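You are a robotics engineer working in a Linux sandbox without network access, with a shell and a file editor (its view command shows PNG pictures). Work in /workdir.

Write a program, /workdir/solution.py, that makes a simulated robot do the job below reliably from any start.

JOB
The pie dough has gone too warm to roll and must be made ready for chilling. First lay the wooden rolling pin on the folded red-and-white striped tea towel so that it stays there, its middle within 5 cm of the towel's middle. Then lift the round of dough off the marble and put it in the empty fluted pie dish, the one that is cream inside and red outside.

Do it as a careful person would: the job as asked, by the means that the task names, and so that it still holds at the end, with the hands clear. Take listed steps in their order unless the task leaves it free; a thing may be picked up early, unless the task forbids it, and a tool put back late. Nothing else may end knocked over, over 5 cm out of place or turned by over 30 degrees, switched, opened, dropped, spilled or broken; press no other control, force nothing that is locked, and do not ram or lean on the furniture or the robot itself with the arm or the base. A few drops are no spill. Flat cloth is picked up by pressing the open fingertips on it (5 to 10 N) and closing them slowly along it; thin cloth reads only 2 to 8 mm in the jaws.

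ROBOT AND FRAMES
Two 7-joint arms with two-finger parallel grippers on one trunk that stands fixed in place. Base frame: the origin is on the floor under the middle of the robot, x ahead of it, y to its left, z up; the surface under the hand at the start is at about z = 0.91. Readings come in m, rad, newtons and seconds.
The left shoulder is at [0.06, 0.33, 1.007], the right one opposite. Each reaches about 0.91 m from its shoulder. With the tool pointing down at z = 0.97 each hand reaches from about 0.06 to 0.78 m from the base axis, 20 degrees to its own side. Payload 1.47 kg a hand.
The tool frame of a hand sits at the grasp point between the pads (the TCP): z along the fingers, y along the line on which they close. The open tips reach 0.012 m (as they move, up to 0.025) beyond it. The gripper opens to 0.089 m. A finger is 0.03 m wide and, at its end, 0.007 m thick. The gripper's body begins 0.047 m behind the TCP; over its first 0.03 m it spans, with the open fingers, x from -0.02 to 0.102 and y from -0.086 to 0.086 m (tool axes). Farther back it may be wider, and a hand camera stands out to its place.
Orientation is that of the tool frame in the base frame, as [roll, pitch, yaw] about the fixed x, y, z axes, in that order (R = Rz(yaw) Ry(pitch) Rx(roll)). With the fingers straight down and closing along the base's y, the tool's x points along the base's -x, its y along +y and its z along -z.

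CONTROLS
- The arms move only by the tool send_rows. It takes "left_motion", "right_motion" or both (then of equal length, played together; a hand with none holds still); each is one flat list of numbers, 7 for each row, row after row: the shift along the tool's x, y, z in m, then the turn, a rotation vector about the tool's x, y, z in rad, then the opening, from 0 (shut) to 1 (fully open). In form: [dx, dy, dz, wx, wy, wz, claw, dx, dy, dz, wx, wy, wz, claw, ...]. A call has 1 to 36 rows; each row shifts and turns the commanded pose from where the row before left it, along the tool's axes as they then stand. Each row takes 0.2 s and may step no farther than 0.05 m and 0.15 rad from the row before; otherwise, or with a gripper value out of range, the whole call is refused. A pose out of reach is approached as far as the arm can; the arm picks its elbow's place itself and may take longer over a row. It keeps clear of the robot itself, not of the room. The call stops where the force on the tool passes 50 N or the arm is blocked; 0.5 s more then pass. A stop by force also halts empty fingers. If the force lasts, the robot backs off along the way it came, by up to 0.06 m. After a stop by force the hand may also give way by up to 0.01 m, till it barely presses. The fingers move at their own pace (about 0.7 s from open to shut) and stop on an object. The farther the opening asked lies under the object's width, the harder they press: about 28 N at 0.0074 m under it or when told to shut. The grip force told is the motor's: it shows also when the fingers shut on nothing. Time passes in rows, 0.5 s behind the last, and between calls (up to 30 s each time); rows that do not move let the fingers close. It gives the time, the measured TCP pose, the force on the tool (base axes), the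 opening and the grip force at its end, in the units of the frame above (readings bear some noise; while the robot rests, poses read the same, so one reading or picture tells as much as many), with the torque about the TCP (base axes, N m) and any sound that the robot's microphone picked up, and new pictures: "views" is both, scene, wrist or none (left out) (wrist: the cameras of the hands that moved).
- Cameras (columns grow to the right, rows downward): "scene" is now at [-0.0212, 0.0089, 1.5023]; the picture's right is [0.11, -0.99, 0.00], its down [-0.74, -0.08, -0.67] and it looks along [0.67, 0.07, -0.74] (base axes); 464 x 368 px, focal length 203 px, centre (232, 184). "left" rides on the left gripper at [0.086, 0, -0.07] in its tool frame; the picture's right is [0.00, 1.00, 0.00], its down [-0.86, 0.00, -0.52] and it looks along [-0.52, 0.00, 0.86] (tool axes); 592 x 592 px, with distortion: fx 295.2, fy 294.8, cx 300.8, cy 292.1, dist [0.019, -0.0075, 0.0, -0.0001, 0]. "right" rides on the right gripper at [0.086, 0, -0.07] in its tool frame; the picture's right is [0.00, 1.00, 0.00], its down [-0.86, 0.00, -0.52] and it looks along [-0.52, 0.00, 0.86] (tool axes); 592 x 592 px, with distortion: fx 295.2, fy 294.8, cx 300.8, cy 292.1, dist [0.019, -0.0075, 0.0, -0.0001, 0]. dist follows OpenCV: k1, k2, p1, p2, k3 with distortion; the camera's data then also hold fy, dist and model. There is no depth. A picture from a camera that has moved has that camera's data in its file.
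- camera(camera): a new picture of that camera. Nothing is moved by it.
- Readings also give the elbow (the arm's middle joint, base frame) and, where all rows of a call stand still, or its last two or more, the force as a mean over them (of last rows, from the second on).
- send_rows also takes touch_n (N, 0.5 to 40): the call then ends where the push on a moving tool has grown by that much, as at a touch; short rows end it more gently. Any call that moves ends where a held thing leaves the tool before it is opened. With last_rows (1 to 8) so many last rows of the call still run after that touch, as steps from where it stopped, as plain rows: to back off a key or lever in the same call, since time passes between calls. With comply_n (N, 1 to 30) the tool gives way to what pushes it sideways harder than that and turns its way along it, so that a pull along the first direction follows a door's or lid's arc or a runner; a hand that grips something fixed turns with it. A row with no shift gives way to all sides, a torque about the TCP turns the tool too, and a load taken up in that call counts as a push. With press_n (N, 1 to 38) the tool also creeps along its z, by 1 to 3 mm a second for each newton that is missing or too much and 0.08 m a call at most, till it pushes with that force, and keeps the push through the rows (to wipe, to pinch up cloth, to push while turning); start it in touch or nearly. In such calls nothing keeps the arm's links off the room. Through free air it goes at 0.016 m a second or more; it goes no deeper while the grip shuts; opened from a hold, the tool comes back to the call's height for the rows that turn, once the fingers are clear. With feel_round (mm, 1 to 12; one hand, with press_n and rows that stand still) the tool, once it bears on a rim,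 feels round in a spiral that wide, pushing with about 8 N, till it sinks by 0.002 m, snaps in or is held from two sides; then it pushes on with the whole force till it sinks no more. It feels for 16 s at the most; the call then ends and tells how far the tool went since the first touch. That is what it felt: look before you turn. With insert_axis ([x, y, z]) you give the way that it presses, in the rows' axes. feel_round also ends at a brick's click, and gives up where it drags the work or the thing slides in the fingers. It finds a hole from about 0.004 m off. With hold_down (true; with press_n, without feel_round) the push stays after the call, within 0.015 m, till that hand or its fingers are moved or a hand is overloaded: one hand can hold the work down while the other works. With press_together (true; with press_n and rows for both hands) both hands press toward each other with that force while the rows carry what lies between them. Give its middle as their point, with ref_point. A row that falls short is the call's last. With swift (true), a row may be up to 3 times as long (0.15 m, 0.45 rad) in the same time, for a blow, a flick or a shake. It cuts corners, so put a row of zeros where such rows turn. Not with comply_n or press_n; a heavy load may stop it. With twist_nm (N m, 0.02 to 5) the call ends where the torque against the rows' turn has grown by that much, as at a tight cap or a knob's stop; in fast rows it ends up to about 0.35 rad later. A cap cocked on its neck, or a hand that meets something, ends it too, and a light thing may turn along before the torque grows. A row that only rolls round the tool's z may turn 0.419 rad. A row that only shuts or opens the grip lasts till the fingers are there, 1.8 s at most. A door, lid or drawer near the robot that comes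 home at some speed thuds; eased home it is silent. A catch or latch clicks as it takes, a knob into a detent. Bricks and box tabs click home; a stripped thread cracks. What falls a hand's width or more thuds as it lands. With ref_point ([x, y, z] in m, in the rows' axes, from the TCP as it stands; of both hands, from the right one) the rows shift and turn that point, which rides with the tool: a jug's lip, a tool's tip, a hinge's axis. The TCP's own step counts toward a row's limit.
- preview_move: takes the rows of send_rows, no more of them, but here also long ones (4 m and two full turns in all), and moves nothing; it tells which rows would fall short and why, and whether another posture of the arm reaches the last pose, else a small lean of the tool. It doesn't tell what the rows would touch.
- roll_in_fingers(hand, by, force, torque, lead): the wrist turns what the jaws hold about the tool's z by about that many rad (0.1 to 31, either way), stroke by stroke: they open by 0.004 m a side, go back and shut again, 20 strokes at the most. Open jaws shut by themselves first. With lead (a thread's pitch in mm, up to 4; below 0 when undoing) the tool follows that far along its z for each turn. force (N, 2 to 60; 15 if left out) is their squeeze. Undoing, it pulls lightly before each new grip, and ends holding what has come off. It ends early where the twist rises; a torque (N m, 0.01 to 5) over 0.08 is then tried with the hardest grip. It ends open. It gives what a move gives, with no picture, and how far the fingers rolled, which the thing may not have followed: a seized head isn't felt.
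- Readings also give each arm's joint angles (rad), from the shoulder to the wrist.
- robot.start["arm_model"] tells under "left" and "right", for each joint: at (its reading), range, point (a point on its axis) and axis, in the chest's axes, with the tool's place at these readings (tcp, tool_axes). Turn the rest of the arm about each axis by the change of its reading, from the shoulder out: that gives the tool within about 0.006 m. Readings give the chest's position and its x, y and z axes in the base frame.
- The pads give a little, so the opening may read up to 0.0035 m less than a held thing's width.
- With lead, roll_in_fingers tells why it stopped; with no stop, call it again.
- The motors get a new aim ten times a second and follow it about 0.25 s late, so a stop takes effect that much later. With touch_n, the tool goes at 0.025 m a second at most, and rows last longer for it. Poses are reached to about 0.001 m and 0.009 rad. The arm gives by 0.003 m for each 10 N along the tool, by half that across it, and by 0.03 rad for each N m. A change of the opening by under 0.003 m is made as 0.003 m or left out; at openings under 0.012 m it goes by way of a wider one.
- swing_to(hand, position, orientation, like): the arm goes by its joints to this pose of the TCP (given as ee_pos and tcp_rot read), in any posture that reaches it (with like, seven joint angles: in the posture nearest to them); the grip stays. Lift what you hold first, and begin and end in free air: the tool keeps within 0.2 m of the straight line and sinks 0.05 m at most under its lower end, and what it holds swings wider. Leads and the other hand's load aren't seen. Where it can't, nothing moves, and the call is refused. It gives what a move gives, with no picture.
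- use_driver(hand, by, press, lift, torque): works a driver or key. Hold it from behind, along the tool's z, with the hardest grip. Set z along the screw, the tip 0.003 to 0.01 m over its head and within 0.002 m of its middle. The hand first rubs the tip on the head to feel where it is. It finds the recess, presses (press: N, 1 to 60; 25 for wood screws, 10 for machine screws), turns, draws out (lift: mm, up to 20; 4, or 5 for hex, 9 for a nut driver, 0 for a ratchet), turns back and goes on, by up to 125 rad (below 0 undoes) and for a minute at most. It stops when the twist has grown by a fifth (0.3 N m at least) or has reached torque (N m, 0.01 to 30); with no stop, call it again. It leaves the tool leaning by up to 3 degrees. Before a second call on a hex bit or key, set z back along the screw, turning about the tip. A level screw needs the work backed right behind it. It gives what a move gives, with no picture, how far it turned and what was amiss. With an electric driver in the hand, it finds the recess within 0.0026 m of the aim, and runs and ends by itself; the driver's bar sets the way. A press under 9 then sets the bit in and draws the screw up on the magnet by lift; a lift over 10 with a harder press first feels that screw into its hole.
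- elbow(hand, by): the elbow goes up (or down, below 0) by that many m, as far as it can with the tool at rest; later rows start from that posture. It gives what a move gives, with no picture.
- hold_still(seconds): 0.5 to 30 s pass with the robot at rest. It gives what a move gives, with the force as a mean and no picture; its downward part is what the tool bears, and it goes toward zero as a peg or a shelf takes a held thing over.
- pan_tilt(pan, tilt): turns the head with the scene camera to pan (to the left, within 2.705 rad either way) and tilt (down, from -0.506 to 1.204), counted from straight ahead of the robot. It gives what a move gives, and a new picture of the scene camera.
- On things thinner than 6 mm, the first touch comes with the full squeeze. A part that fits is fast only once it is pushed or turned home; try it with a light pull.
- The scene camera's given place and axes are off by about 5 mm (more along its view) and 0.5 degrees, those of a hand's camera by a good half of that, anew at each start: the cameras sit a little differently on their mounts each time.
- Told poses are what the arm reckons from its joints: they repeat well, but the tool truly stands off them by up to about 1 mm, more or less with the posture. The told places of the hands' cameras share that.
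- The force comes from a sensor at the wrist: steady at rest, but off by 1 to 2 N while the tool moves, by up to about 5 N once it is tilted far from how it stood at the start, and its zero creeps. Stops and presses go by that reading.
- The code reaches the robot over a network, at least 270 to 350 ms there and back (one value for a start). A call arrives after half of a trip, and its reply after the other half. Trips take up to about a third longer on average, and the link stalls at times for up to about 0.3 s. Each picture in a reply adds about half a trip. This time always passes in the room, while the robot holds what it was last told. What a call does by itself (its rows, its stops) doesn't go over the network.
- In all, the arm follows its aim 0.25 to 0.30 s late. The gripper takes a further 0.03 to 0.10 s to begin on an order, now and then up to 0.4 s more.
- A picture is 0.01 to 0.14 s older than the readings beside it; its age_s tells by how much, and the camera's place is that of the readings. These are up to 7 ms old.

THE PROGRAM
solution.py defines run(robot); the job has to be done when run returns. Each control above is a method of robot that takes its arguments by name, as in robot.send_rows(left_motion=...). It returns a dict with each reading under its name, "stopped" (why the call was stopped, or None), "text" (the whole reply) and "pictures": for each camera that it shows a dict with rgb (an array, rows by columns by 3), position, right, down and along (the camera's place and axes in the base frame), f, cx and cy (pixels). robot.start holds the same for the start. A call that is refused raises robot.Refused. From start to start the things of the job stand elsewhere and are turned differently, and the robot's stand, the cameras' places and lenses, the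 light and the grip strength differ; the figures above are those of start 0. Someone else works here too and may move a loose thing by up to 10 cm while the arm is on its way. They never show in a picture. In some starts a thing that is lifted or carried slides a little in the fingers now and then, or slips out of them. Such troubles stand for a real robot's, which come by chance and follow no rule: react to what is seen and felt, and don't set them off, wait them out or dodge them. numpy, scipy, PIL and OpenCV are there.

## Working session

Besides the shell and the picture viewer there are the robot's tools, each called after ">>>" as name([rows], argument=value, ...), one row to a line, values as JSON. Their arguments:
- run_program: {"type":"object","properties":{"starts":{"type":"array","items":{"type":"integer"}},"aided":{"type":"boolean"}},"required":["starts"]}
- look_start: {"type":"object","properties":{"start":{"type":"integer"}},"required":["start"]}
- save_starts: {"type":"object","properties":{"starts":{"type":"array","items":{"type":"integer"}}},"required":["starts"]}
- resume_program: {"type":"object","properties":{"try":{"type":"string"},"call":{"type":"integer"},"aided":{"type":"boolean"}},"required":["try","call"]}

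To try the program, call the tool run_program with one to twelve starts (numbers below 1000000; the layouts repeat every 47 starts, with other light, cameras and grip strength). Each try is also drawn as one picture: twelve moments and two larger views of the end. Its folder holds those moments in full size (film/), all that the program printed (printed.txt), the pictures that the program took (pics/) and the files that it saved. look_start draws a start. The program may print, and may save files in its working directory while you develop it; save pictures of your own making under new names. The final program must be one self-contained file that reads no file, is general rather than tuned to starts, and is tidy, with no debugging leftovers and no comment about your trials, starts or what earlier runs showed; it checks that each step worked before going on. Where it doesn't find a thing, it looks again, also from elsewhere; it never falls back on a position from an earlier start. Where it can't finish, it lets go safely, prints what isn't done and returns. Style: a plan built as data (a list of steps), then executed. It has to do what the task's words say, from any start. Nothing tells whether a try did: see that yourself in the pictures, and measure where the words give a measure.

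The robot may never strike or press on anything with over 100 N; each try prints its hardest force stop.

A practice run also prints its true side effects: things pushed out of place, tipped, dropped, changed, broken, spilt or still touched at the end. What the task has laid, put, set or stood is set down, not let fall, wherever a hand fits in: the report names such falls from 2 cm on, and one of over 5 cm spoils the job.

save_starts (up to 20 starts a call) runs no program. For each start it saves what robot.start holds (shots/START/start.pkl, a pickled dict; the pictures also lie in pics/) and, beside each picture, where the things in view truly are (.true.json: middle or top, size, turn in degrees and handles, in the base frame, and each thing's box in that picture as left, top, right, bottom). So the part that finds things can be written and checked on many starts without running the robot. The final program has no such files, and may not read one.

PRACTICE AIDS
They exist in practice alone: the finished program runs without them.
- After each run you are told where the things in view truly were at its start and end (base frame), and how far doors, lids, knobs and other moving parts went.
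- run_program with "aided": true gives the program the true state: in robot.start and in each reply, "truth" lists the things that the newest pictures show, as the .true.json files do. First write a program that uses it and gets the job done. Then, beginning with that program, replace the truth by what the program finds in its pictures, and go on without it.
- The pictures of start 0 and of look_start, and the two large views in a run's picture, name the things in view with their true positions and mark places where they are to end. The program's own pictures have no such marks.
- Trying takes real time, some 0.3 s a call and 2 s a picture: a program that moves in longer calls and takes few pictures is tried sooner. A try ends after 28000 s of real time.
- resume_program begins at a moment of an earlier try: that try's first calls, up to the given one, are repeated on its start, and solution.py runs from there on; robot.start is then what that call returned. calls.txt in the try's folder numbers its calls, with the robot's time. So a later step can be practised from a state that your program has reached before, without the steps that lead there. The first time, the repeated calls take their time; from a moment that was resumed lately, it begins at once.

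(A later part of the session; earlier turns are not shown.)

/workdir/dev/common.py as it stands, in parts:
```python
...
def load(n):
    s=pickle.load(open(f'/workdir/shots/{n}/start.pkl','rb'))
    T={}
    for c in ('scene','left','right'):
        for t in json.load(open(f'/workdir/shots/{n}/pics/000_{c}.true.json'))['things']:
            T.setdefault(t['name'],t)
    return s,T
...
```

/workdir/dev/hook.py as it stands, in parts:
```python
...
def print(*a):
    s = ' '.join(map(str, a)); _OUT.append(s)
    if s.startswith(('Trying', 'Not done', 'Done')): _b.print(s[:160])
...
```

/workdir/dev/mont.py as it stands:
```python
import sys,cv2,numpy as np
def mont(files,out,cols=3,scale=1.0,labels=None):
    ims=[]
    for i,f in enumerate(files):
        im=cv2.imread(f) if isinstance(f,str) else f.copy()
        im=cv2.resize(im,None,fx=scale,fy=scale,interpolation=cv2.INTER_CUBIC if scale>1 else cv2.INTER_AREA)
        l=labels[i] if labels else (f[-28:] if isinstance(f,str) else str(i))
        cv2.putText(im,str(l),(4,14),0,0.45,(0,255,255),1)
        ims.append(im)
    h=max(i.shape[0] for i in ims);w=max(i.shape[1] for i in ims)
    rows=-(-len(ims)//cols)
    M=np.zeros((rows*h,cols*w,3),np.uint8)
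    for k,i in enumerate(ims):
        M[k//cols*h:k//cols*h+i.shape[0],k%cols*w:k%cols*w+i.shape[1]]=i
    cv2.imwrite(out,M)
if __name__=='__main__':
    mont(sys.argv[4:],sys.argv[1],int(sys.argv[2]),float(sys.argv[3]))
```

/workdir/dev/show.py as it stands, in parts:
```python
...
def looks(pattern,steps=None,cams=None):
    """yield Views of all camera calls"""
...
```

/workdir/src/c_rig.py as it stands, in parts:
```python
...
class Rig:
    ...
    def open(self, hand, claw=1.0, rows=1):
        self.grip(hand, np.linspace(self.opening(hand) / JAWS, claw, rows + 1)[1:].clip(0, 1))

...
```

```bash
cd /workdir && cat src/e_steps.py dev/hook.py dev/build.sh
```

```text
# ---------------------------------------------------------------- steps

class Job:
    """Where the things were last seen, and how the working hand deals with them."""

    def __init__(self, robot):
        self.rig = Rig(robot)
        self.pin = self.towel = self.dough = self.dish = self.clutter = None
        self.hand = self.lead = self.pitch = self.place = self.load = None
        self.pin_views = []

    @property
    def arm(self):
        return self.rig.arms[self.hand]


def lookouts(rig):
    """Views of the counter, first from the head and then from the hands."""
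    for pan in (0.0, 0.5, -0.5):
        rig.call("pan_tilt", pan=pan, tilt=0.75)
        yield rig.look("scene")
    for hand, spot in (("right", (0.7, -0.2)), ("left", (0.55, 0.3)), ("left", (0.8, 0.1)), ("right", (0.5, -0.3))):
        yield rig.look_from_above(hand, at_height(spot, COUNTER), height=0.42)
        rig.park(hand)


def survey(job, needed):
    """Take both hands out of the way and find the things afresh."""
    for hand in HANDS:
        job.rig.park(hand)
    job.pin = job.towel = job.dough = job.dish = job.clutter = None
    for view in lookouts(job.rig):
        job.towel = find_towel(view, least=0.35) if job.towel is None else job.towel
        job.dish = find_dish(view) if job.dish is None else job.dish
        job.dough = job.dough or find_dough(view, job.dish)
        job.pin = job.pin or find_pin(view)
        if job.clutter is None:
            job.clutter = view
        missing = [thing for thing in needed if getattr(job, thing) is None]
        if not missing:
            if job.pin is not None and job.towel is not None:
                job.clutter = find_clutter(job.clutter, job.pin, job.towel)
            for hand in HANDS:
                job.rig.park(hand)
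            return
    raise Setback("cannot find the " + " or the ".join(missing))


def seen(thing, name):
    if thing is None:
        raise Setback(f"the {name} is not where it was")
    return thing


def look_at_pin(job, hand):
    """Measure the pin from above, with the camera square to it so that no finger hides it."""
    outward = job.rig.arms[hand].bearing(job.pin.middle)
    azimuth = outward + wrap(4 * (job.pin.azimuth - outward)) / 4
    view = job.rig.look_from_above(hand, job.pin.middle, azimuth)
    job.pin = seen(fit_pin([view], seen(find_pin(view, job.pin.middle), "pin")), "pin")
    job.pin_views = [view]
    return view


def size_up_pin(job):
    """Choose the hand, and measure the pin and what lies around it with that hand's camera."""
    job.hand = cheapest(pin_grips(job, HANDS), "the pin or the towel")[1]
    view = look_at_pin(job, job.hand)
    towel = find_towel(view, job.towel)
    job.towel = job.towel if towel is None else towel
    job.dough = find_dough(view, job.dish) or job.dough
    _, _, job.pin, job.lead = cheapest(pin_grips(job, [job.hand]), "the pin or the towel")


def reach_for_pin(job):
    """Look again from close by, and lower the open fingers round the pin till the gripper rests on it."""
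    rig, hand = job.rig, job.hand
    position, axes = pin_grip(job.pin, job.lead)
    rig.move(hand, [(job.arm.nearest(position + 0.1 * UP, axes), axes)])
    job.pin = seen(fit_pin([*job.pin_views, rig.look(hand)], job.pin), "pin")
    position, axes = pin_grip(job.pin, job.lead)
    rig.move(hand, [(position + 0.04 * UP, axes)], step=0.03)
    rig.move(hand, [(position - 0.003 * UP, axes)], step=0.003, touch_n=4)
    if rig.pose(hand)[0][2] > position[2] + 0.012:
        raise Setback("the hand met something over the pin")


def check_pin_is_held(job):
    if not 0.033 < job.rig.opening(job.hand) < 0.046:
        job.load = None
        raise Setback("the pin is not in the fingers")


def lift_pin(job):
    job.rig.grip(job.hand, [0.7, 0.55, 0.45, 0.0, 0.0])
    job.load = "pin"
    check_pin_is_held(job)
    job.pin = Pin(at_height(job.pin.middle, PIN_CARRY), job.pin.azimuth, PIN_CARRY_RISE)
    job.rig.move(job.hand, [pin_grip(job.pin, job.lead)], step=0.008)
    check_pin_is_held(job)


def carry_pin(job):
    """Bring the pin over the towel, and follow the towel if it is seen elsewhere from there."""
    for _ in range(4):
        places = pin_places(job, job.arm, job.pin.azimuth)
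        job.place = cheapest((entry for entry in places if can_hold_pin(job.arm, entry[1], job.lead)), "the towel")[1]
        job.rig.move(job.hand, pin_way(job, job.place), step=0.025)
        job.pin = job.place
        check_pin_is_held(job)
        expected, job.towel = job.towel, seen(find_towel(job.rig.look(job.hand), job.towel, least=0.2), "towel")
        if apart(expected, job.towel) < 0.012:
            return


def set_pin_down(job):
    position, axes = pin_grip(job.place, job.lead)
    job.rig.move(job.hand, [(position + 0.018 * UP, axes), (position - 0.008 * UP, axes)], step=0.003, touch_n=6)
    if job.rig.pose(job.hand)[0][2] > position[2] + 0.015:
        raise Setback("the pin met something over the towel")
    job.rig.open(job.hand, rows=8)
    job.load = None
    job.rig.withdraw(job.hand)


def pin_seems_laid(job):
    return apart(job.pin.middle, job.towel) < 0.06


def pin_is_laid(job):
    view = look_at_pin(job, job.rig.nearer_hand(job.pin.middle))
    job.towel = seen(find_towel(view, job.towel, least=0.35), "towel")
    return apart(job.pin.middle, job.towel) < 0.045


def size_up_dough(job):
    job.hand = choose_dough_hand(job)
    view = job.rig.look_from_above(job.hand, job.dough.middle, height=0.3)
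    job.dough = seen(find_dough(view, job.dish, job.dough.middle), "dough")


def reach_for_dough(job):
    """Bring the open fingers down on the dough, following it if it is seen elsewhere from close by."""
    rig, hand = job.rig, job.hand
    _, azimuth, job.pitch = cheapest(dough_grips(job, hand), "the dough")
    axes = tool_axes(azimuth, job.pitch)
    rig.move(hand, [(job.arm.nearest(job.dough.middle + 0.1 * UP, axes), axes)])
    dough = seen(find_dough(rig.look(hand), job.dish, job.dough.middle), "dough")
    if apart(dough.middle, job.dough.middle) > 0.02:
        raise Setback("the dough is not where it was")
    tips = at_height(job.dough.middle, PINCH_HEIGHT - tip_length(JAWS) + 0.015 * np.sin(job.pitch))
    position = tips - tip_length(JAWS) * axes[:, 2]
    rig.move(hand, [(position + 0.04 * UP, axes)], step=0.03)
    rig.move(hand, [(position, axes)], step=0.005, touch_n=8)


def check_dough_is_held(job):
    if job.rig.opening(job.hand) < PINCH_CLAW * JAWS + 0.0005 or job.rig.squeeze(job.hand) < 2:
        job.load = None
        raise Setback("the dough is not in the fingers")


def pinch_dough(job):
    """Press the open tips on the dough and close them slowly along it."""
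    job.rig.grip(job.hand, [1.0] * 6 + [*np.linspace(1, PINCH_CLAW, 20)], press_n=7.5)
    job.load = "dough"
    check_dough_is_held(job)


def dough_way(job, azimuth):
    """Poses that take the hanging dough from where the hand is to over its place in the dish."""
    position, axes = job.rig.pose(job.hand)
    _, job.place, goal_azimuth, goal_pitch = cheapest(dough_places(job, job.hand, azimuth), "the dish")
    way = [(position + rise * UP, axes) for rise in (0.015, 0.045) if position[2] < RELEASE_HEIGHT]
    for share in (0.2, 0.6, 1.0):
        axes = tool_axes(azimuth + share * wrap(goal_azimuth - azimuth), job.pitch + share * (goal_pitch - job.pitch))
        way.append((at_height(position + share * (job.place - position), DOUGH_CARRY), axes))
    job.pitch = goal_pitch
    return [(job.arm.nearest(position, axes), axes) for position, axes in way]


def carry_dough(job):
    """Bring the dough over the dish, and follow the dish if it is seen elsewhere from there."""
    rig, hand = job.rig, job.hand
    for _ in range(3):
        rig.move(hand, dough_way(job, bearing(rig.pose(hand)[1][:, 0])))
        check_dough_is_held(job)
        expected, job.dish = job.dish, seen(find_dish(rig.look(hand), job.dish, least=0.25), "dish")
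        if apart(expected, job.dish) < 0.02:
            return


def set_dough_down(job):
    rig, hand = job.rig, job.hand
    _, position, _, _ = cheapest(dough_places(job, hand, bearing(rig.pose(hand)[1][:, 0])), "the dish")
    axes = rig.pose(hand)[1]
    rig.move(hand, [(job.arm.nearest(position + rise * UP, axes), axes) for rise in (0.03, 0)], step=0.02)
    rig.open(hand, 0.5, rows=3)
    job.load = None
    rig.withdraw(hand)
    rig.open(hand)


def dough_seems_in_dish(job):
    return apart(job.dough.middle, job.dish) < 0.1


def dough_is_in_dish(job):
    view = job.rig.look_from_above(job.hand or job.rig.nearer_hand(job.dish), job.dish, height=0.3)
    job.dish = seen(find_dish(view, job.dish, least=0.4), "dish")
    job.dough = seen(find_dough(view, job.dish, job.dish), "dough")
    return apart(job.dough.middle, job.dish) < 0.06


def let_go(job):
    """After a setback: set down what is held, open the hand and take it clear."""
    rig, hand = job.rig, job.hand
    if hand is None:
        return
    position, axes = rig.pose(hand)
    if job.load and rig.squeeze(hand) > 2 and rig.opening(hand) > 0.005:
        height = RELEASE_HEIGHT - 0.008 if job.load == "dough" else COUNTER + tip_depth(2 * PIN_RADIUS, PIN_PITCH)
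        if height < position[2]:
            rig.move(hand, [(at_height(position, height), axes)], step=0.004, touch_n=6)
    job.load = None
    rig.open(hand, rows=5)
    rig.withdraw(hand)


# ---------------------------------------------------------------- the plan

Goal = namedtuple("Goal", "words things steps seems_met is_met")

PLAN = [
    Goal("lay the rolling pin on the tea towel", ("pin", "towel"),
         [size_up_pin, reach_for_pin, lift_pin, carry_pin, set_pin_down],
         pin_seems_laid, pin_is_laid),
    Goal("put the dough in the pie dish", ("dough", "dish"),
         [size_up_dough, reach_for_dough, pinch_dough, carry_dough, set_dough_down],
         dough_seems_in_dish, dough_is_in_dish),
]


def pursue(job, goal):
    """Take a goal's steps until a look shows that it is met; tells whether it is."""
    for _ in range(ATTEMPTS):
        try:
            survey(job, goal.things)
            if goal.seems_met(job) and goal.is_met(job):
                return True
            for step in goal.steps:
                step(job)
            if goal.is_met(job):
                return True
            print(f"Trying again to {goal.words}: it does not lie as it should.")
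        except Setback as setback:
            print(f"Trying again to {goal.words}: {setback}.")
            with suppress(Setback):
                let_go(job)
    return False


def run(robot):
    job = Job(robot)
    undone = list(PLAN)
    while undone and pursue(job, undone[0]):
        undone.pop(0)
    for hand in HANDS:
        with suppress(Setback):
            job.rig.park(hand)
    print("Not done: " + "; ".join(goal.words for goal in undone) + "." if undone else "Done.")


# ======== development hook (not part of the final program) ========
import json as _json, time as _time
import builtins as _b
_OUT = []
def print(*a):
    s = ' '.join(map(str, a)); _OUT.append(s)
    if s.startswith(('Trying', 'Not done', 'Done')): _b.print(s[:160])
_T = {}; _LOG = []; _N = [0]; _HELP = [True]
_NAMES = {"pin": "rolling pin", "towel": "folded tea towel", "dough": "pie dough", "dish": "pie dish"}
def _note(rep):
    tr = rep.get("truth")
    if tr:
        if isinstance(tr, dict): tr = tr.get("things", tr)
        for t in tr:
            if t["name"] in _NAMES.values(): _T[t["name"]] = dict(t, at=rep.get("time"))
_call = Rig.call
_STEP = [""]
def _logged(self, control, **a):
    rep = _call(self, control, **a); _N[0] += 1; _note(rep)
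    r = self.readings
    h = a.get("hand") or next((x for x in HANDS if x + "_motion" in a), None)
    _LOG.append({"call": _N[0], "control": control, "step": _STEP[0], "pics": list(rep.get("pictures") or []), "truth": dict(_T),
                 "hands": {x: [r[x + "_ee_pos"], r[x + "_tcp_rot"], r[x + "_gripper_width"], r[x + "_joint angles"], r[x + "_elbow"], r[x + "_grasp_force"], r[x + "_ft_force"]] for x in HANDS}})
    if h:
        print("   %2d t%5.1f %s %s p%s F%s w%.4f g%.1f e%.2f q%s %s" % (_N[0], r["time"], control[:5], h[0], np.round(r[h + "_ee_pos"], 3), np.round(r[h + "_ft_force"], 1), r[h + "_gripper_width"], r[h + "_grasp_force"], r[h + "_elbow"][2], np.round(r[h + "_joint angles"], 1), (rep["stopped"] or "")[:90]))
    return rep
Rig.call = _logged
def _state(job):
    out = []
    for k, name in _NAMES.items():
        e = getattr(job, k); t = _T.get(name)
        if e is None: out.append(k + " None"); continue
        m = getattr(e, "middle", e)
        s = k + " " + (str(np.round(1000 * (m - t["centre"])).astype(int)[:3 if k == "pin" else 2]) if t else str(m.round(3)))
        if k == "pin":
            s += " az%.1f r%.1f" % (np.degrees(e.azimuth), np.degrees(e.rise))
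            if t: s += " (%.0f z%s)" % (t["yaw"], t["foot_top_z"])
        if k == "dough" and t: s += " az%.0f (%s top %.3f)" % (np.degrees(e.azimuth), t["centre"], t["top_z"])
        out.append(s)
    return " | ".join(out) + (" | pitch %.0f" % np.degrees(job.pitch) if job.pitch is not None else " | lead %s" % job.lead)
def _wrap(f):
    def g(job, *a):
        t = _time.process_time(); _STEP[0] = f.__name__
        try:
            r = f(job, *a); return r
        finally:
            print("%s@%d [%.1fs] %s" % (f.__name__, _N[0], _time.process_time() - t, _state(job)))
    return g
def _helped(f, key, make):
    def g(view, *a, **k):
        e = f(view, *a, **k); t = _T.get(_NAMES[key])
        if not t or not _HELP[0]: return e
        v = view[-1] if isinstance(view, list) else view
        tol = 0.05 if v.position[2] > 1.49 and v.position[0] < 0.1 else 0.025 if f.__name__ == "find_pin" else 0.012
        err = None if e is None else getattr(e, "middle", e) - t["centre"]
        if err is None or np.hypot(*err[:2]) > tol or (f.__name__ == "fit_pin" and abs(err[2]) > 0.007):
            print("      HELP", f.__name__, _N[0], None if err is None else np.round(1000 * err))
            e = make(t)
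            if f.__name__ == "fit_pin": e = e.toward(a[0].azimuth)
        return e
    return g
def _tp(t): return Pin(np.array(t["centre"]), deg(t["yaw"]), 0.0).toward(1.57)._replace(rise=deg(4) if 0.937 < t["centre"][2] < 0.945 else 0.0)
find_towel = _helped(find_towel, "towel", lambda t: at_height(t["centre"], TOWEL_TOP))
find_dish = _helped(find_dish, "dish", lambda t: at_height(t["centre"], DISH_FLOOR))
find_dough = _helped(find_dough, "dough", lambda t: Dough(at_height(t["centre"], DOUGH_TOP), deg(90)))
find_pin = _helped(find_pin, "pin", _tp)
fit_pin = _helped(fit_pin, "pin", _tp)
survey = _wrap(survey)
PLAN = [g._replace(steps=[_wrap(s) for s in g.steps], is_met=_wrap(g.is_met)) for g in PLAN]
ATTEMPTS = 3
_run = run
def run(robot):
    _T.clear(); _LOG.clear(); _N[0] = 0; _note(robot.start)
    try:
        _run(robot)
    finally:
        open("debug.txt", "w").write("\n".join(_OUT) + "\n"); _OUT.clear()
        _json.dump(_LOG, open("log.json", "w"), default=lambda o: np.asarray(o).tolist())
#!/bin/bash
cd /workdir
if [ "$1" = final ]; then cat src/[a-e]_*.py > solution.py; else cat src/[a-e]_*.py dev/hook.py $1 > solution.py; fi
python3 -m py_compile solution.py && rm -rf __pycache__ && wc -l solution.py
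```

```bash
cd /workdir && cat dev/show.py dev/t8.py dev/common.py; ls runs; ls runs/014* | head -40
```

```text
import sys,time,os;sys.path.insert(0,'/workdir/dev')
from common import *
from mont import mont
exec(''.join(open(f).read() for f in sorted(glob.glob('/workdir/src/[a-e]_*.py'))))
def colour(v):
    im=np.zeros(v.red.shape+(3,),np.uint8)+60
    for m,c in ((v.dark,(0,0,0)),(v.marble,(170,170,170)),(v.marble&v.dark,(110,110,110)),(v.hidden,(120,0,120)),(v.red,(0,0,255)),(v.wood,(0,110,200)),(v.cream,(200,255,200)),(v.doughy,(0,255,255)),(v.blue,(255,0,0))): im[m]=c
    return im
def looks(pattern,steps=None,cams=None):
    """yield Views of all camera calls"""
    for run in sorted(sum((glob.glob('/workdir/runs/'+p) for p in pattern.split(',')),[])):
        if not os.path.exists(run+'/log.json'): continue
        log=json.load(open(run+'/log.json'));tints={}
        files={c:sorted(glob.glob(run+'/pics/*_%s.png'%c))[1:] for c in ('scene','left','right')}
        for e in log:
            for c in e.get('pics',[]):
                if not files[c]: continue
                f=files[c].pop(0)
                if e['control']!='camera': continue
                want=(steps is None or e['step'] in steps) and (cams is None or (c=='scene')==(cams=='scene'))
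                if not want and c in tints: continue
                p=loadpic(f);g=()
                if c!='scene':
                    H=e['hands'][c];g=gripper_parts(np.array(H[0]),Rotation.from_euler('xyz',H[1]).as_matrix(),H[2])
                v=View(p,tints.get(c),g);tints.setdefault(c,v.tint)
                if not want: continue
                v.rgb=p['rgb'];v.T={k.split()[-1]:t for k,t in e['truth'].items()};v.C={k:np.array(t['centre']) for k,t in v.T.items()}
                v.step=e['step'];v.call=e['call'];v.cam=c;v.run=run.split('/')[-1];v.name='%s@%d'%(v.run.replace('start',''),v.call);v.e=e
                yield v
def true_pin(v):
    t=v.T['pin'];return Pin(np.array(t['centre']),deg(t['yaw']),0.0).toward(1.57)._replace(rise=deg(3.9) if 0.937<t['centre'][2]<0.945 else 0.0)
def show(views,cols=4,scale=.75,out='/workdir/dev/m1.png',raw=True):
    ims=[];labels=[]
    for v in views:
        if raw: ims+=[getattr(v,'drawn',v.rgb)[:,:,::-1].copy()];labels+=[v.name+' '+v.step]
        ims+=[colour(v)];labels+=['' if raw else v.name]
    mont(ims,out,cols,scale,labels)
if __name__=='__main__':
    names=sys.argv[3:]
    show([v for n in names for v in looks(n.split('@')[0].replace('_','_start')) if v.name==n],int(sys.argv[1]),float(sys.argv[2]))
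from show import *
pat=sys.argv[1];only=sys.argv[2].split(',') if len(sys.argv)>2 else None
def err(e,c): return None if e is None else np.round(1000*(getattr(e,'middle',e)-c)).astype(int)
S={}
def rec(key,v,e,c,tol):
    d=err(e,c);S.setdefault(key,[]).append((v.name,d,d is None or np.hypot(*d[:2])>tol))
for v in looks(pat,only):
    C=v.C;near={k:c+np.array([.012,-.012,0]) for k,c in C.items()}
    dishT=at_height(C['dish'],DISH_FLOOR)
    if v.cam=='scene':
        stage='0' if apart(C['pin'],C['towel'])>.1 else '1' if apart(C['dough'],C['dish'])>.1 else '2'
        dish=find_dish(v)
        rec('scene%s towel'%stage,v,find_towel(v,least=0.35),C['towel'],40);rec('scene%s dish'%stage,v,dish,C['dish'],40)
        rec('scene%s dough'%stage,v,find_dough(v,dish),C['dough'],50);rec('scene%s pin'%stage,v,find_pin(v),C['pin'],60)
    elif v.step in ('size_up_pin','pin_is_laid','reach_for_pin'):
        tw=find_towel(v,near['towel'],0.35);do=find_dough(v,dishT)
        if v.step!='reach_for_pin': rec(v.step+' towel',v,tw,C['towel'],12)
        if v.step=='size_up_pin': rec(v.step+' dough',v,do,C['dough'],12)
        g=find_pin(v,near['pin']) if v.step!='reach_for_pin' else true_pin(v)._replace(middle=C['pin']+[.005,.005,0])
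        p=g and fit_pin(v,g,Dough(C['dough'],0),C['towel'])
        rec(v.step+' pin',v,p,C['pin'],10)
        if p: S.setdefault(v.step+' az,rise',[]).append((v.name,np.round([np.degrees(wrap(p.toward(1.57).azimuth-true_pin(v).azimuth)),np.degrees(p.toward(1.57).rise)],1),False))
    elif v.step=='carry_pin': rec(v.step+' towel',v,find_towel(v,near['towel'],0.2),C['towel'],15)
    elif v.step in ('size_up_dough','reach_for_dough'): rec(v.step+' dough',v,find_dough(v,dishT,near['dough']),C['dough'],8)
    elif v.step=='carry_dough': rec(v.step+' dish',v,find_dish(v,near['dish'],.25),C['dish'],15)
    elif v.step=='dough_is_in_dish':
        dish=find_dish(v,near['dish'],.4);rec(v.step+' dish',v,dish,C['dish'],12);rec(v.step+' dough',v,find_dough(v,dish,dish),C['dough'],15)
for k in sorted(S):
    good=np.array([d for _,d,b in S[k] if not b],float)
    print('%-24s n%3d'%(k,len(S[k])),'mean',good.mean(0).round(1) if len(good) else '','sd',good.std(0).round(1) if len(good) else '','max',np.abs(good).max(0) if len(good) else '',' BAD:',' '.join('%s%s'%(n,d if d is not None else '-') for n,d,b in S[k] if b))
import json,glob,pickle,numpy as np,cv2
def load(n):
    s=pickle.load(open(f'/workdir/shots/{n}/start.pkl','rb'))
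    T={}
    for c in ('scene','left','right'):
        for t in json.load(open(f'/workdir/shots/{n}/pics/000_{c}.true.json'))['things']:
            T.setdefault(t['name'],t)
    return s,T
def starts(): return sorted(int(p.split('/')[-1]) for p in glob.glob('/workdir/shots/*'))
def loadpic(path):
    p=json.load(open(path.replace('.png','.json')))
    p={k:(np.array(v) if isinstance(v,list) else v) for k,v in p.items()}
    p['rgb']=cv2.imread(path)[:,:,::-1].copy()
    return p
def project(p,X):
    d=np.asarray(X,float)-p['position']
    z=d@p['along']; z=np.where(z>1e-3,z,np.nan)
    x=d@p['right']/z;y=d@p['down']/z
    if 'dist' in p:
        k1,k2,p1,p2,k3=p['dist'];r2=x*x+y*y;g=1+k1*r2+k2*r2*r2+k3*r2**3
        g=np.where(r2<4,g,np.nan)
        x,y=x*g+2*p1*x*y+p2*(r2+2*x*x),y*g+p1*(r2+2*y*y)+2*p2*x*y
    return np.stack([p['f']*x+p['cx'],p.get('fy',p['f'])*y+p['cy']],-1)
def top(p,x0,x1,y0,y1,z=0.91,res=0.002):
    xs=np.arange(x1,x0,-res);ys=np.arange(y1,y0,-res)
    X,Y=np.meshgrid(xs,ys,indexing='ij')
    uv=np.nan_to_num(project(p,np.stack([X,Y,np.full_like(X,z)],-1)),nan=-10).astype(np.float32)
    return cv2.remap(p['rgb'],uv[...,0],uv[...,1],cv2.INTER_LINEAR)
003_start15
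004_start15
005_start15
006_start15
007_start15
008_start15
009_start15
010_start15
011_start15
012_start0
012_start1
012_start15
013_start15
014_start0
014_start1
014_start16
014_start18
014_start24
014_start4
runs/014_start0:
calls.txt
debug.txt
film
film.png
log.json
pics
printed.txt
solution.py

runs/014_start1:
calls.txt
debug.txt
film
film.png
log.json
pics
printed.txt
solution.py

runs/014_start16:
calls.txt
debug.txt
film
film.png
log.json
pics
printed.txt
solution.py

runs/014_start18:
calls.txt
debug.txt
film
film.png
log.json
pics
printed.txt
solution.py
```

```bash
cd /workdir/dev && python3 t8.py '014*' && python3 show.py 4 0.7 014_1@8 014_16@8 014_4@8 014_0@8
```

```text
carry_dough dish         n  6 mean [ -0.8   1.2 -14. ] sd [1.5 1.8 0. ] max [ 2.  4. 14.]  BAD: 
carry_pin towel          n  6 mean [-5.8  1.   9. ] sd [4.1 7.2 0. ] max [10. 13.  9.]  BAD: 
dough_is_in_dish dish    n  6 mean [ -0.5   1.  -14. ] sd [3. 2. 0.] max [ 4.  5. 14.]  BAD: 
dough_is_in_dish dough   n  6 mean [ 0.2  2.3 -1.3] sd [5.5 2.7 0.5] max [12.  6.  2.]  BAD: 
pin_is_laid az,rise      n  6 mean [0.2 0. ] sd [0.4 0. ] max [0.6 0. ]  BAD: 
pin_is_laid pin          n  6 mean [2.2 0.8 1. ] sd [2.6 1.3 0. ] max [6. 2. 1.]  BAD: 
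pin_is_laid towel        n  6 mean [-0.3  0.8  9. ] sd [2.3 2.1 0. ] max [4. 4. 9.]  BAD: 
reach_for_dough dough    n  6 mean [-0.5  0.7 10. ] sd [1.9 1.7 0. ] max [ 3.  3. 10.]  BAD: 
reach_for_pin az,rise    n  3 mean [0.3 3.8] sd [0.5 0.1] max [0.8 3.9]  BAD: 
reach_for_pin pin        n  6 mean [-1.7  3.3  0.3] sd [1.2 5.4 0.5] max [3. 9. 1.]  BAD: 014_1@8- 014_16@8- 014_4@8-
scene0 dish              n  6 mean [ 10.8   5.  -14. ] sd [9. 7. 0.] max [29. 14. 14.]  BAD: 
scene0 dough             n  6 mean [-29.6   5.4  10. ] sd [9.  8.2 0. ] max [36. 16. 10.]  BAD: 014_16@4[-346  107   10]
scene0 pin               n  6 mean [ 6.5  3.3 -2. ] sd [9.3 7.2 0. ] max [22. 14.  2.]  BAD: 
scene0 towel             n  6 mean [-10.5   3.2   9. ] sd [13.   8.5  0. ] max [24. 16.  9.]  BAD: 
scene1 dish              n  7 mean [ 11.9   6.9 -14. ] sd [8.4 7.5 0. ] max [29. 16. 14.]  BAD: 
scene1 dough             n  7 mean [ 5.3 -1.3 10. ] sd [9.4 5.7 0. ] max [22. 10. 10.]  BAD: 
scene1 pin               n  7 mean [18.5 -2.2 -7. ] sd [16.2  8.1  0. ] max [48. 15.  7.]  BAD: 014_16@22-
scene1 towel             n  7 mean [-12.4   2.2   9. ] sd [13.3  9.8  0. ] max [26. 16.  9.]  BAD: 014_16@22[-600  491    9] 014_16@25[-598  494    9]
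scene2 dish              n  1 mean [ 15.  17. -14.] sd [0. 0. 0.] max [15. 17. 14.]  BAD: 
scene2 dough             n  1 mean [28. 30. -2.] sd [0. 0. 0.] max [28. 30.  2.]  BAD: 
scene2 pin               n  1 mean [22.  3. -7.] sd [0. 0. 0.] max [22.  3.  7.]  BAD: 
scene2 towel             n  1 mean  sd  max   BAD: 014_16@38[-597  487    9]
size_up_dough dough      n  6 mean [ 0.   0.3 10. ] sd [2.4 2.  0. ] max [ 3.  4. 10.]  BAD: 
size_up_pin az,rise      n  6 mean [0.2 3.8] sd [0.5 0. ] max [0.8 3.8]  BAD: 
size_up_pin dough        n  6 mean [ 0.2 -2.8 10. ] sd [2.4 3.5 0. ] max [ 4.  9. 10.]  BAD: 
size_up_pin pin          n  6 mean [-0.2 -1.   0. ] sd [1.7 3.1 0. ] max [2. 5. 0.]  BAD: 
size_up_pin towel        n  6 mean [-6.2  1.6  9. ] sd [1.2 3.5 0. ] max [8. 6. 9.]  BAD: 014_0@6[-11  -8   9]
```

View /workdir/dev/m1.png

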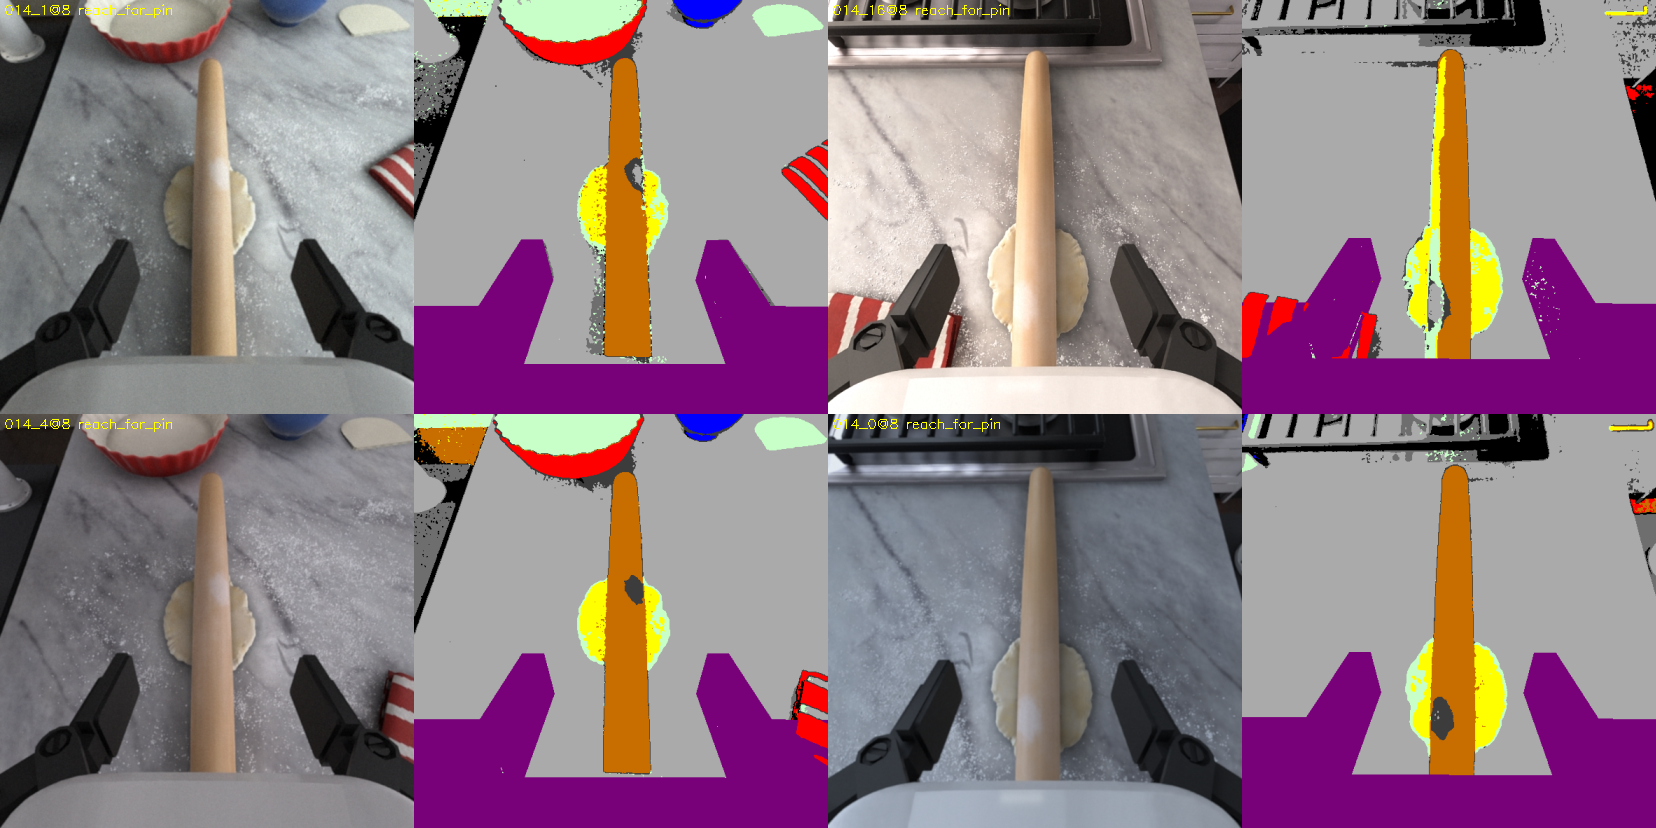

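```bash
cd /workdir/dev && cat > t9.py <<'EOF'
from show import *
for v in looks('014_start16',['reach_for_pin','size_up_pin','pin_is_laid']):
    print(v.name,v.tint)
    if v.call==8:
        for row in (130,250,380):
            print('row',row)
            for c in range(262,335,4): print(c,v.rgb[row,c],round(float(v.redness[row,c]),3),round(float(v.yellowness[row,c]),3))
EOF
python3 t9.py; python3 show.py 4 0.8 014_16@4 014_16@22 014_16@6 014_16@25
```

```text
014_16@6 [0.05924454 0.03349864]
014_16@8 [0.06025516 0.03009349]
row 130
262 [179 164 156] 0.02 0.02
266 [167 152 145] 0.03 0.021
270 [155 142 133] 0.03 0.028
274 [155 139 131] 0.036 0.031
278 [172 151 126] 0.067 0.134
282 [252 212 161] 0.11 0.236
286 [248 206 158] 0.119 0.223
290 [244 199 155] 0.138 0.211
294 [229 182 139] 0.16 0.228
298 [205 158 117] 0.189 0.259
302 [184 143 106] 0.185 0.261
306 [159 120  86] 0.21 0.284
310 [145 109  78] 0.213 0.279
314 [146 112  83] 0.197 0.249
318 [72 61 53] 0.086 0.09
322 [80 75 72] -0.0 0.007
326 [87 82 79] -0.004 0.009
330 [100  93  91] 0.003 -0.005
334 [111 105 101] -0.004 0.009
row 250
262 [167 152 143] 0.035 0.023
266 [165 148 141] 0.04 0.02
270 [164 148 132] 0.044 0.078
274 [255 224 175] 0.068 0.2
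278 [255 221 173] 0.084 0.208
282 [253 209 162] 0.126 0.218
286 [246 200 153] 0.143 0.227
290 [237 188 143] 0.167 0.234
294 [226 177 135] 0.177 0.232
298 [208 161 120] 0.187 0.255
302 [185 143 105] 0.187 0.264
306 [169 132  98] 0.182 0.259
310 [155 119  88] 0.192 0.248
314 [150 114  87] 0.201 0.23
318 [144 109  81] 0.208 0.241
322 [127 107  92] 0.112 0.115
326 [88 81 79] 0.013 -0.006
330 [99 93 90] 0.005 0.002
334 [99 91 89] 0.011 -0.006
row 380
262 [224 190 153] 0.097 0.177
266 [242 218 187] 0.032 0.123
270 [255 244 213] -0.016 0.103
274 [255 236 200] 0.015 0.13
278 [252 227 190] 0.041 0.14
282 [253 215 178] 0.097 0.154
286 [246 205 168] 0.117 0.168
290 [236 193 157] 0.133 0.17
294 [225 182 147] 0.143 0.174
298 [216 174 144] 0.147 0.159
302 [193 156 124] 0.15 0.182
306 [183 149 120] 0.142 0.176
310 [175 139 114] 0.149 0.168
314 [166 134 110] 0.146 0.16
318 [164 133 109] 0.144 0.162
322 [157 125 100] 0.155 0.175
326 [107  91  74] 0.1 0.154
330 [124 107  90] 0.075 0.144
334 [140 120 100] 0.084 0.14
014_16@19 [0.05828473 0.03273333]
```

View /workdir/dev/m1.png

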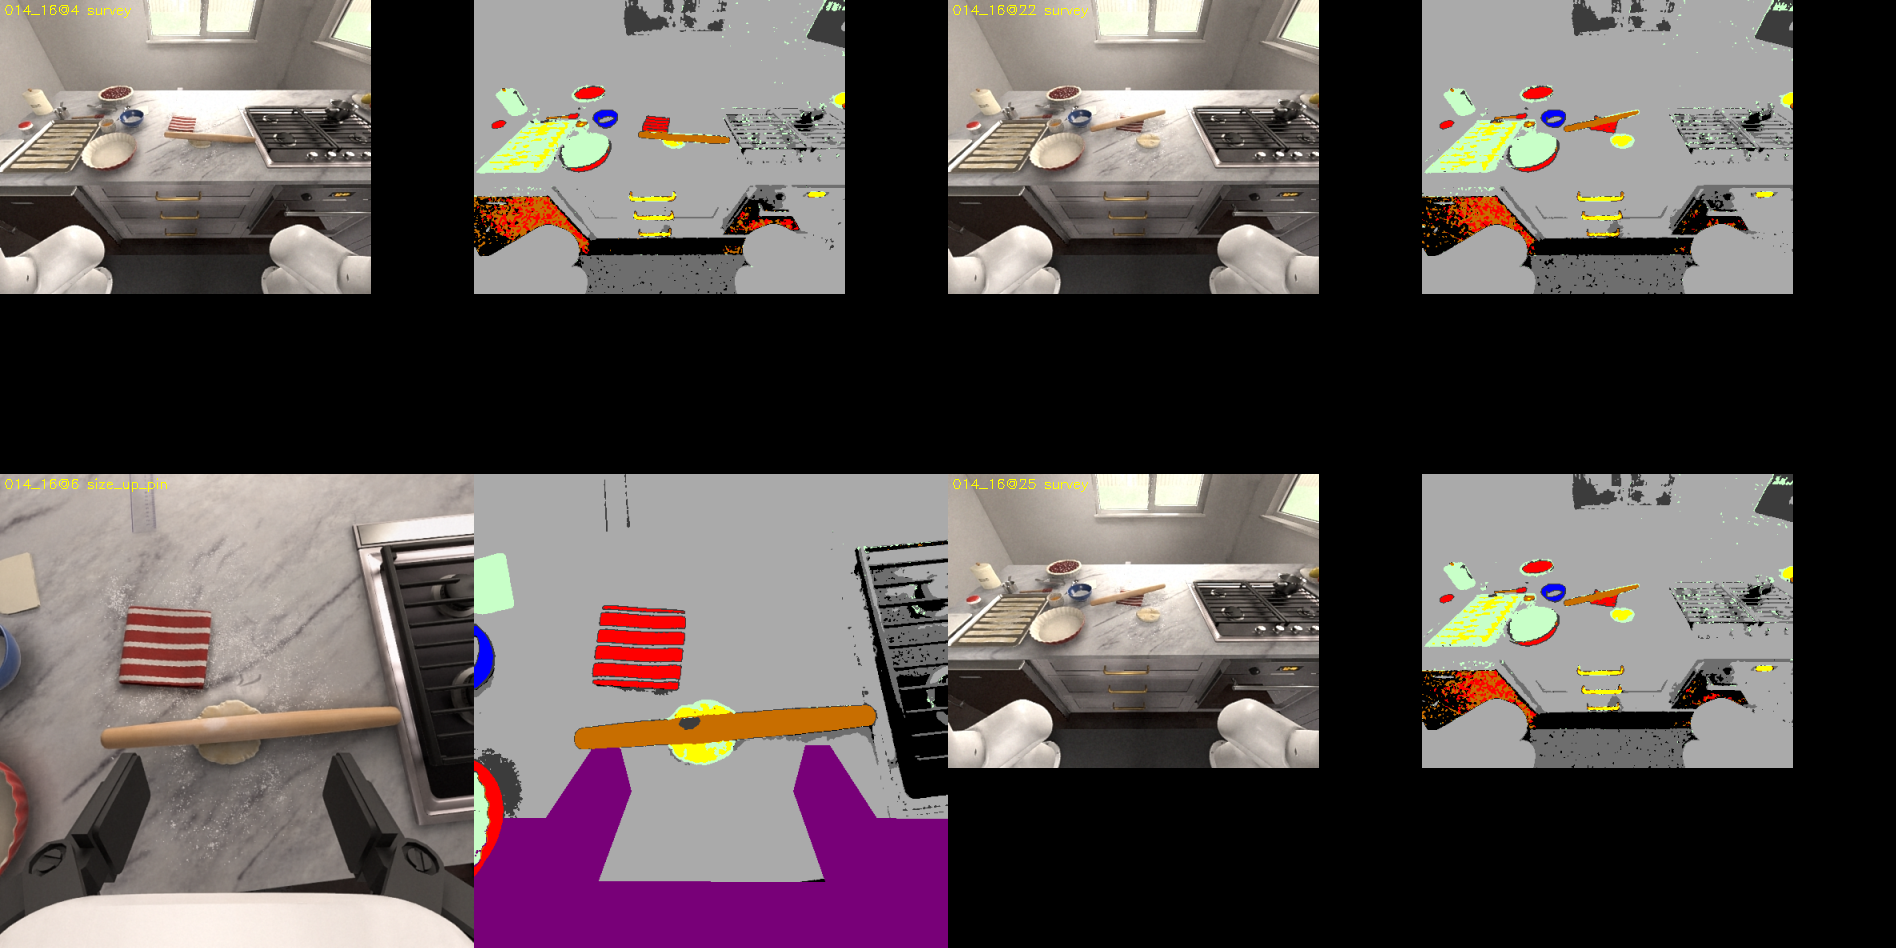

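```bash
cd /workdir && cat runs/014_start16/debug.txt | cut -c1-230 | tail -42; grep -n -i refus runs/014*/calls.txt runs/014*/debug.txt | cut -c1-500
```

```text
   12 t 27.7 send_ l p[ 0.665 -0.09   0.984] F[ 0.1  0.7 -3.9] w0.0412 g27.2 e1.18 q[ 0.   0.8  0.7  1.2  0.4  0.9 -1.4] 
lift_pin@12 [0.0s] pin [0 1 0] az-91.0 r2.0 (-92 z[0.947, 1.009]) | towel [-6  3] | dough [1 1] az169 ([0.662, -0.08, 0.918] top 0.929) | dish [15 14] | lead 0.03
   13 t 31.2 send_ l p[0.814 0.06  0.986] F[ 0.   0.  -3.2] w0.0412 g27.5 e1.14 q[-0.1  1.   0.5  1.   0.4  0.8 -1.2] 
      HELP find_towel 14 [-0. 14.  9.]
carry_pin@14 [0.3s] pin [ -1   2 -32] az-66.0 r0.0 (-67 z[0.948, 1.012]) | towel [0 0] | dough [1 1] az169 ([0.662, -0.08, 0.918] top 0.929) | dish [15 14] | lead 0.03
   15 t 36.0 send_ l p[0.814 0.06  0.955] F[ 0.6  0.6 -1.2] w0.0412 g27.6 e1.13 q[-0.   1.   0.5  1.   0.4  0.8 -1.2] stopped in row 14 (left hand): the force on the tool changed by as much as was asked; the 
   16 t 40.0 send_ l p[0.814 0.06  0.955] F[0.2 0.2 0.9] w0.0888 g0.1 e1.13 q[-0.   1.   0.5  1.   0.4  0.8 -1.2] 
   17 t 41.9 send_ l p[0.805 0.081 1.079] F[0.6 0.6 0.7] w0.0888 g0.1 e1.15 q[-0.   0.9  0.5  0.8  0.4  1.  -1.1] 
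set_pin_down@17 [0.0s] pin [2 2 1] az-66.0 r0.0 (-66 z[0.925, 0.97]) | towel [0 0] | dough [1 1] az169 ([0.662, -0.08, 0.918] top 0.929) | dish [15 14] | lead 0.03
   18 t 44.3 swing l p[0.698 0.083 1.235] F[0.1 0.4 0.9] w0.0888 g0.1 e1.25 q[ 0.2  0.4  0.   1.   0.7  1.3 -1. ] 
pin_is_laid@19 [0.3s] pin [ 8 -6 -5] az114.6 r3.1 (-66 z[0.925, 0.97]) | towel [1 4] | dough [1 1] az169 ([0.662, -0.08, 0.918] top 0.929) | dish [15 14] | lead 0.03
   20 t 47.9 swing l p[0.3  0.55 1.25] F[-0.2 -0.2  0.1] w0.0888 g0.1 e1.30 q[-0.7 -0.3 -0.   1.5 -0.   1.9 -0.6] 
      HELP find_towel 22 [-584.  474.    9.]
      HELP find_pin 22 None
survey@22 [0.3s] pin [0 0 0] az114.0 r0.0 (-66 z[0.925, 0.97]) | towel [0 0] | dough [12 -1] az95 ([0.662, -0.08, 0.918] top 0.929) | dish [15 16] | lead 0.03
size_up_dough@22 [0.1s] pin [0 0 0] az114.0 r0.0 (-66 z[0.925, 0.97]) | towel [0 0] | dough [12 -1] az95 ([0.662, -0.08, 0.918] top 0.929) | dish [15 16] | lead 0.03
Trying again to put the dough in the pie dish: swing_to was refused: it found no way there; nothing moved.
   23 t 52.6 send_ l p[0.3  0.55 1.25] F[-0.3 -0.2  0.2] w0.0888 g0.0 e1.30 q[-0.7 -0.3 -0.   1.5 -0.   1.9 -0.6] 
      HELP find_towel 25 [-588.  474.    9.]
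      HELP find_pin 25 None
survey@25 [0.3s] pin [0 0 0] az114.0 r0.0 (-66 z[0.925, 0.97]) | towel [0 0] | dough [12 -1] az94 ([0.662, -0.08, 0.918] top 0.929) | dish [17 15] | lead 0.03
   26 t 58.5 swing l p[ 0.646 -0.061  1.123] F[0.  0.1 1.1] w0.0888 g0.0 e1.26 q[ 0.6  0.4 -0.   1.3  0.   0.9 -0. ] 
size_up_dough@27 [0.1s] pin [0 0 0] az114.0 r0.0 (-66 z[0.925, 0.97]) | towel [0 0] | dough [2 4] az92 ([0.662, -0.08, 0.918] top 0.929) | dish [17 15] | lead 0.03
   28 t 61.0 send_ l p[ 0.647 -0.066  1.028] F[ 0.1  1.3 -0.5] w0.0888 g0.1 e1.18 q[ 0.5  0.8  0.1  0.8  0.   1.4 -0.5] 
   30 t 62.9 send_ l p[ 0.663 -0.074  0.977] F[-0.2  0.2  0.4] w0.0888 g0.0 e1.16 q[ 0.5  0.9  0.1  0.8  0.   1.3 -0.5] 
   31 t 65.7 send_ l p[ 0.663 -0.074  0.936] F[0.  0.2 3.5] w0.0888 g0.8 e1.17 q[ 0.5  0.8  0.1  1.   0.   1.1 -0.5] 
reach_for_dough@31 [0.1s] pin [0 0 0] az114.0 r0.0 (-66 z[0.925, 0.97]) | towel [0 0] | dough [2 4] az92 ([0.662, -0.08, 0.918] top 0.929) | dish [17 15] | pitch 12
   32 t 75.1 send_ l p[ 0.664 -0.075  0.942] F[-0.4 -0.2  6.9] w0.0099 g12.2 e1.16 q[ 0.5  0.8  0.1  0.9  0.   1.2 -0.5] 
pinch_dough@32 [0.1s] pin [0 0 0] az114.0 r0.0 (-66 z[0.925, 0.97]) | towel [0 0] | dough [-1  5] az92 ([0.665, -0.081, 0.92] top 0.952) | dish [17 15] | pitch 12
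   33 t 79.2 send_ l p[0.581 0.393 1.041] F[-0.4  0.1 -1.8] w0.0084 g8.4 e1.29 q[-0.   0.2 -0.1  1.6  0.   1.4 -1.2] 
carry_dough@33 [0.0s] pin [0 0 0] az114.0 r0.0 (-66 z[0.925, 0.97]) | towel [0 0] | dough [  86 -473] az92 ([0.578, 0.397, 1.001] top 1.060) | dish [17 15] | pitch 0
Trying again to put the dough in the pie dish: the dough is not in the fingers.
   34 t 82.8 send_ l p[0.581 0.392 1.04 ] F[-0.2  0.1  0. ] w0.0888 g0.0 e1.29 q[-0.   0.2 -0.1  1.6  0.   1.4 -1.2] 
   35 t 84.3 send_ l p[0.58  0.392 1.101] F[0.  0.1 0. ] w0.0888 g0.1 e1.29 q[-0.   0.2 -0.1  1.4  0.   1.5 -1.2] 
   36 t 86.2 swing l p[0.299 0.55  1.25 ] F[-0.5  0.1  0. ] w0.0888 g0.1 e1.30 q[-0.7 -0.3 -0.   1.5 -0.   1.9 -0.6] 
      HELP find_towel 38 [-588.  471.    9.]
      HELP find_pin 38 None
survey@38 [0.3s] pin [0 0 0] az114.0 r0.0 (-66 z[0.925, 0.97]) | towel [0 0] | dough [28 30] az127 ([0.577, 0.401, 0.93] top 0.981) | dish [15 17] | pitch 0
   39 t 91.0 swing l p[0.546 0.39  1.113] F[ 0.2 -0.1  1.9] w0.0888 g0.0 e1.30 q[-0.1 -0.4  0.   2.2 -0.   0.7  0. ] 
dough_is_in_dish@40 [0.1s] pin [0 0 0] az114.0 r0.0 (-66 z[0.925, 0.97]) | towel [0 0] | dough [-3  6] az115 ([0.577, 0.401, 0.93] top 0.981) | dish [-2  5] | pitch 0
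   41 t 94.2 swing l p[0.3   0.551 1.25 ] F[-0.2  0.2 -0.4] w0.0888 g0.2 e1.30 q[-0.7 -0.3 -0.   1.5 -0.   1.9 -0.6] 
Done.
runs/014_start16/debug.txt:30:Trying again to put the dough in the pie dish: swing_to was refused: it found no way there; nothing moved.
```

```bash
cd /workdir && cat runs/014_start16/printed.txt | cut -c1-600; python3 - <<'EOF'
import json,glob
for r in sorted(glob.glob('runs/014*')):
    log=json.load(open(r+'/log.json'));print(r)
    for e in log:
        if e['step'] in('pinch_dough','carry_dough','set_dough_down','dough_is_in_dish') and e['control']!='camera':
            t=e['truth']['pie dough'];h=min(e['hands'].values(),key=lambda H:H[0][2])
            print('  ',e['call'],e['step'][:9],'tcp',[round(x,3) for x in h[0]],'w%.4f g%.1f'%(h[2],h[5]),t['centre'],t.get('top_z'),t.get('foot_top_z'),t.get('size'))
    if r.endswith('16'):break
EOF
```

```text
Trying again to put the dough in the pie dish: swing_to was refused: it found no way there; nothing moved.
Trying again to put the dough in the pie dish: the dough is not in the fingers.
Done.
runs/014_start0
   29 pinch_dou tcp [0.561, -0.08, 0.942] w0.0126 g14.9 [0.563, -0.08, 0.92] 0.946 None None
   30 carry_dou tcp [0.403, 0.301, 1.039] w0.0104 g6.3 [0.402, 0.3, 1.0] 1.049 None None
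   32 set_dough tcp [0.399, 0.302, 0.962] w0.0100 g5.8 [0.398, 0.302, 0.931] 0.974 None None
   33 set_dough tcp [0.398, 0.302, 0.961] w0.0440 g0.1 [0.398, 0.302, 0.929] 0.971 None None
   34 set_dough tcp [0.398, 0.301, 1.08] w0.0440 g0.2 [0.398, 0.302, 0.929] 0.97 None None
   35 set_dough tcp [0.398, 0.301, 1.08] w0.0888 g0.0 [0.398, 0.302, 0.929] 0.97 None None
   36 dough_is_ tcp [0.364, 0.304, 1.112] w0.0888 g0.0 [0.398, 0.302, 0.929] 0.97 None None
   38 dough_is_ tcp [0.3, 0.55, 1.25] w0.0888 g0.0 [0.398, 0.302, 0.929] 0.97 None None
runs/014_start1
   29 pinch_dou tcp [0.614, -0.281, 0.941] w0.0129 g13.2 [0.613, -0.28, 0.919] 0.945 None None
   30 carry_dou tcp [0.55, 0.092, 1.04] w0.0105 g7.3 [0.551, 0.093, 1.001] 1.05 None None
   32 carry_dou tcp [0.533, 0.102, 1.044] w0.0101 g6.1 [0.535, 0.102, 1.002] 1.056 None None
   34 set_dough tcp [0.535, 0.102, 0.962] w0.0101 g5.8 [0.536, 0.103, 0.931] 0.976 None None
   35 set_dough tcp [0.535, 0.102, 0.962] w0.0441 g0.1 [0.536, 0.103, 0.93] 0.975 None None
   36 set_dough tcp [0.523, 0.091, 1.08] w0.0441 g0.0 [0.536, 0.103, 0.93] 0.973 None None
   37 set_dough tcp [0.523, 0.091, 1.08] w0.0889 g0.0 [0.536, 0.103, 0.93] 0.973 None None
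   38 dough_is_ tcp [0.509, 0.08, 1.112] w0.0889 g0.1 [0.536, 0.103, 0.93] 0.973 None None
   40 dough_is_ tcp [0.3, -0.55, 1.25] w0.0889 g0.1 [0.536, 0.103, 0.93] 0.973 None None
runs/014_start16
   32 pinch_dou tcp [0.664, -0.075, 0.942] w0.0099 g12.2 [0.665, -0.081, 0.92] 0.952 None None
   33 carry_dou tcp [0.581, 0.393, 1.041] w0.0084 g8.4 [0.578, 0.397, 1.001] 1.06 None None
   34 carry_dou tcp [0.581, 0.392, 1.04] w0.0888 g0.0 [0.577, 0.401, 0.93] 0.981 None None
   35 carry_dou tcp [0.581, 0.393, 1.101] w0.0888 g0.1 [0.577, 0.401, 0.93] 0.981 None None
   39 dough_is_ tcp [0.546, 0.39, 1.113] w0.0888 g0.0 [0.577, 0.401, 0.93] 0.981 None None
   41 dough_is_ tcp [0.3, 0.551, 1.25] w0.0888 g0.2 [0.577, 0.401, 0.93] 0.981 None None
```

```bash
cd /workdir/dev && python3 show.py 4 0.7 014_0@31 014_0@37 014_1@31 014_16@40; ls ../runs/014_start0/film
```

```text
00_0s.png
01_9s.png
02_10s.png
03_24s.png
04_34s.png
05_43s.png
06_51s.png
07_51s.png
08_64s.png
09_76s.png
10_82s.png
11_88s.png
```

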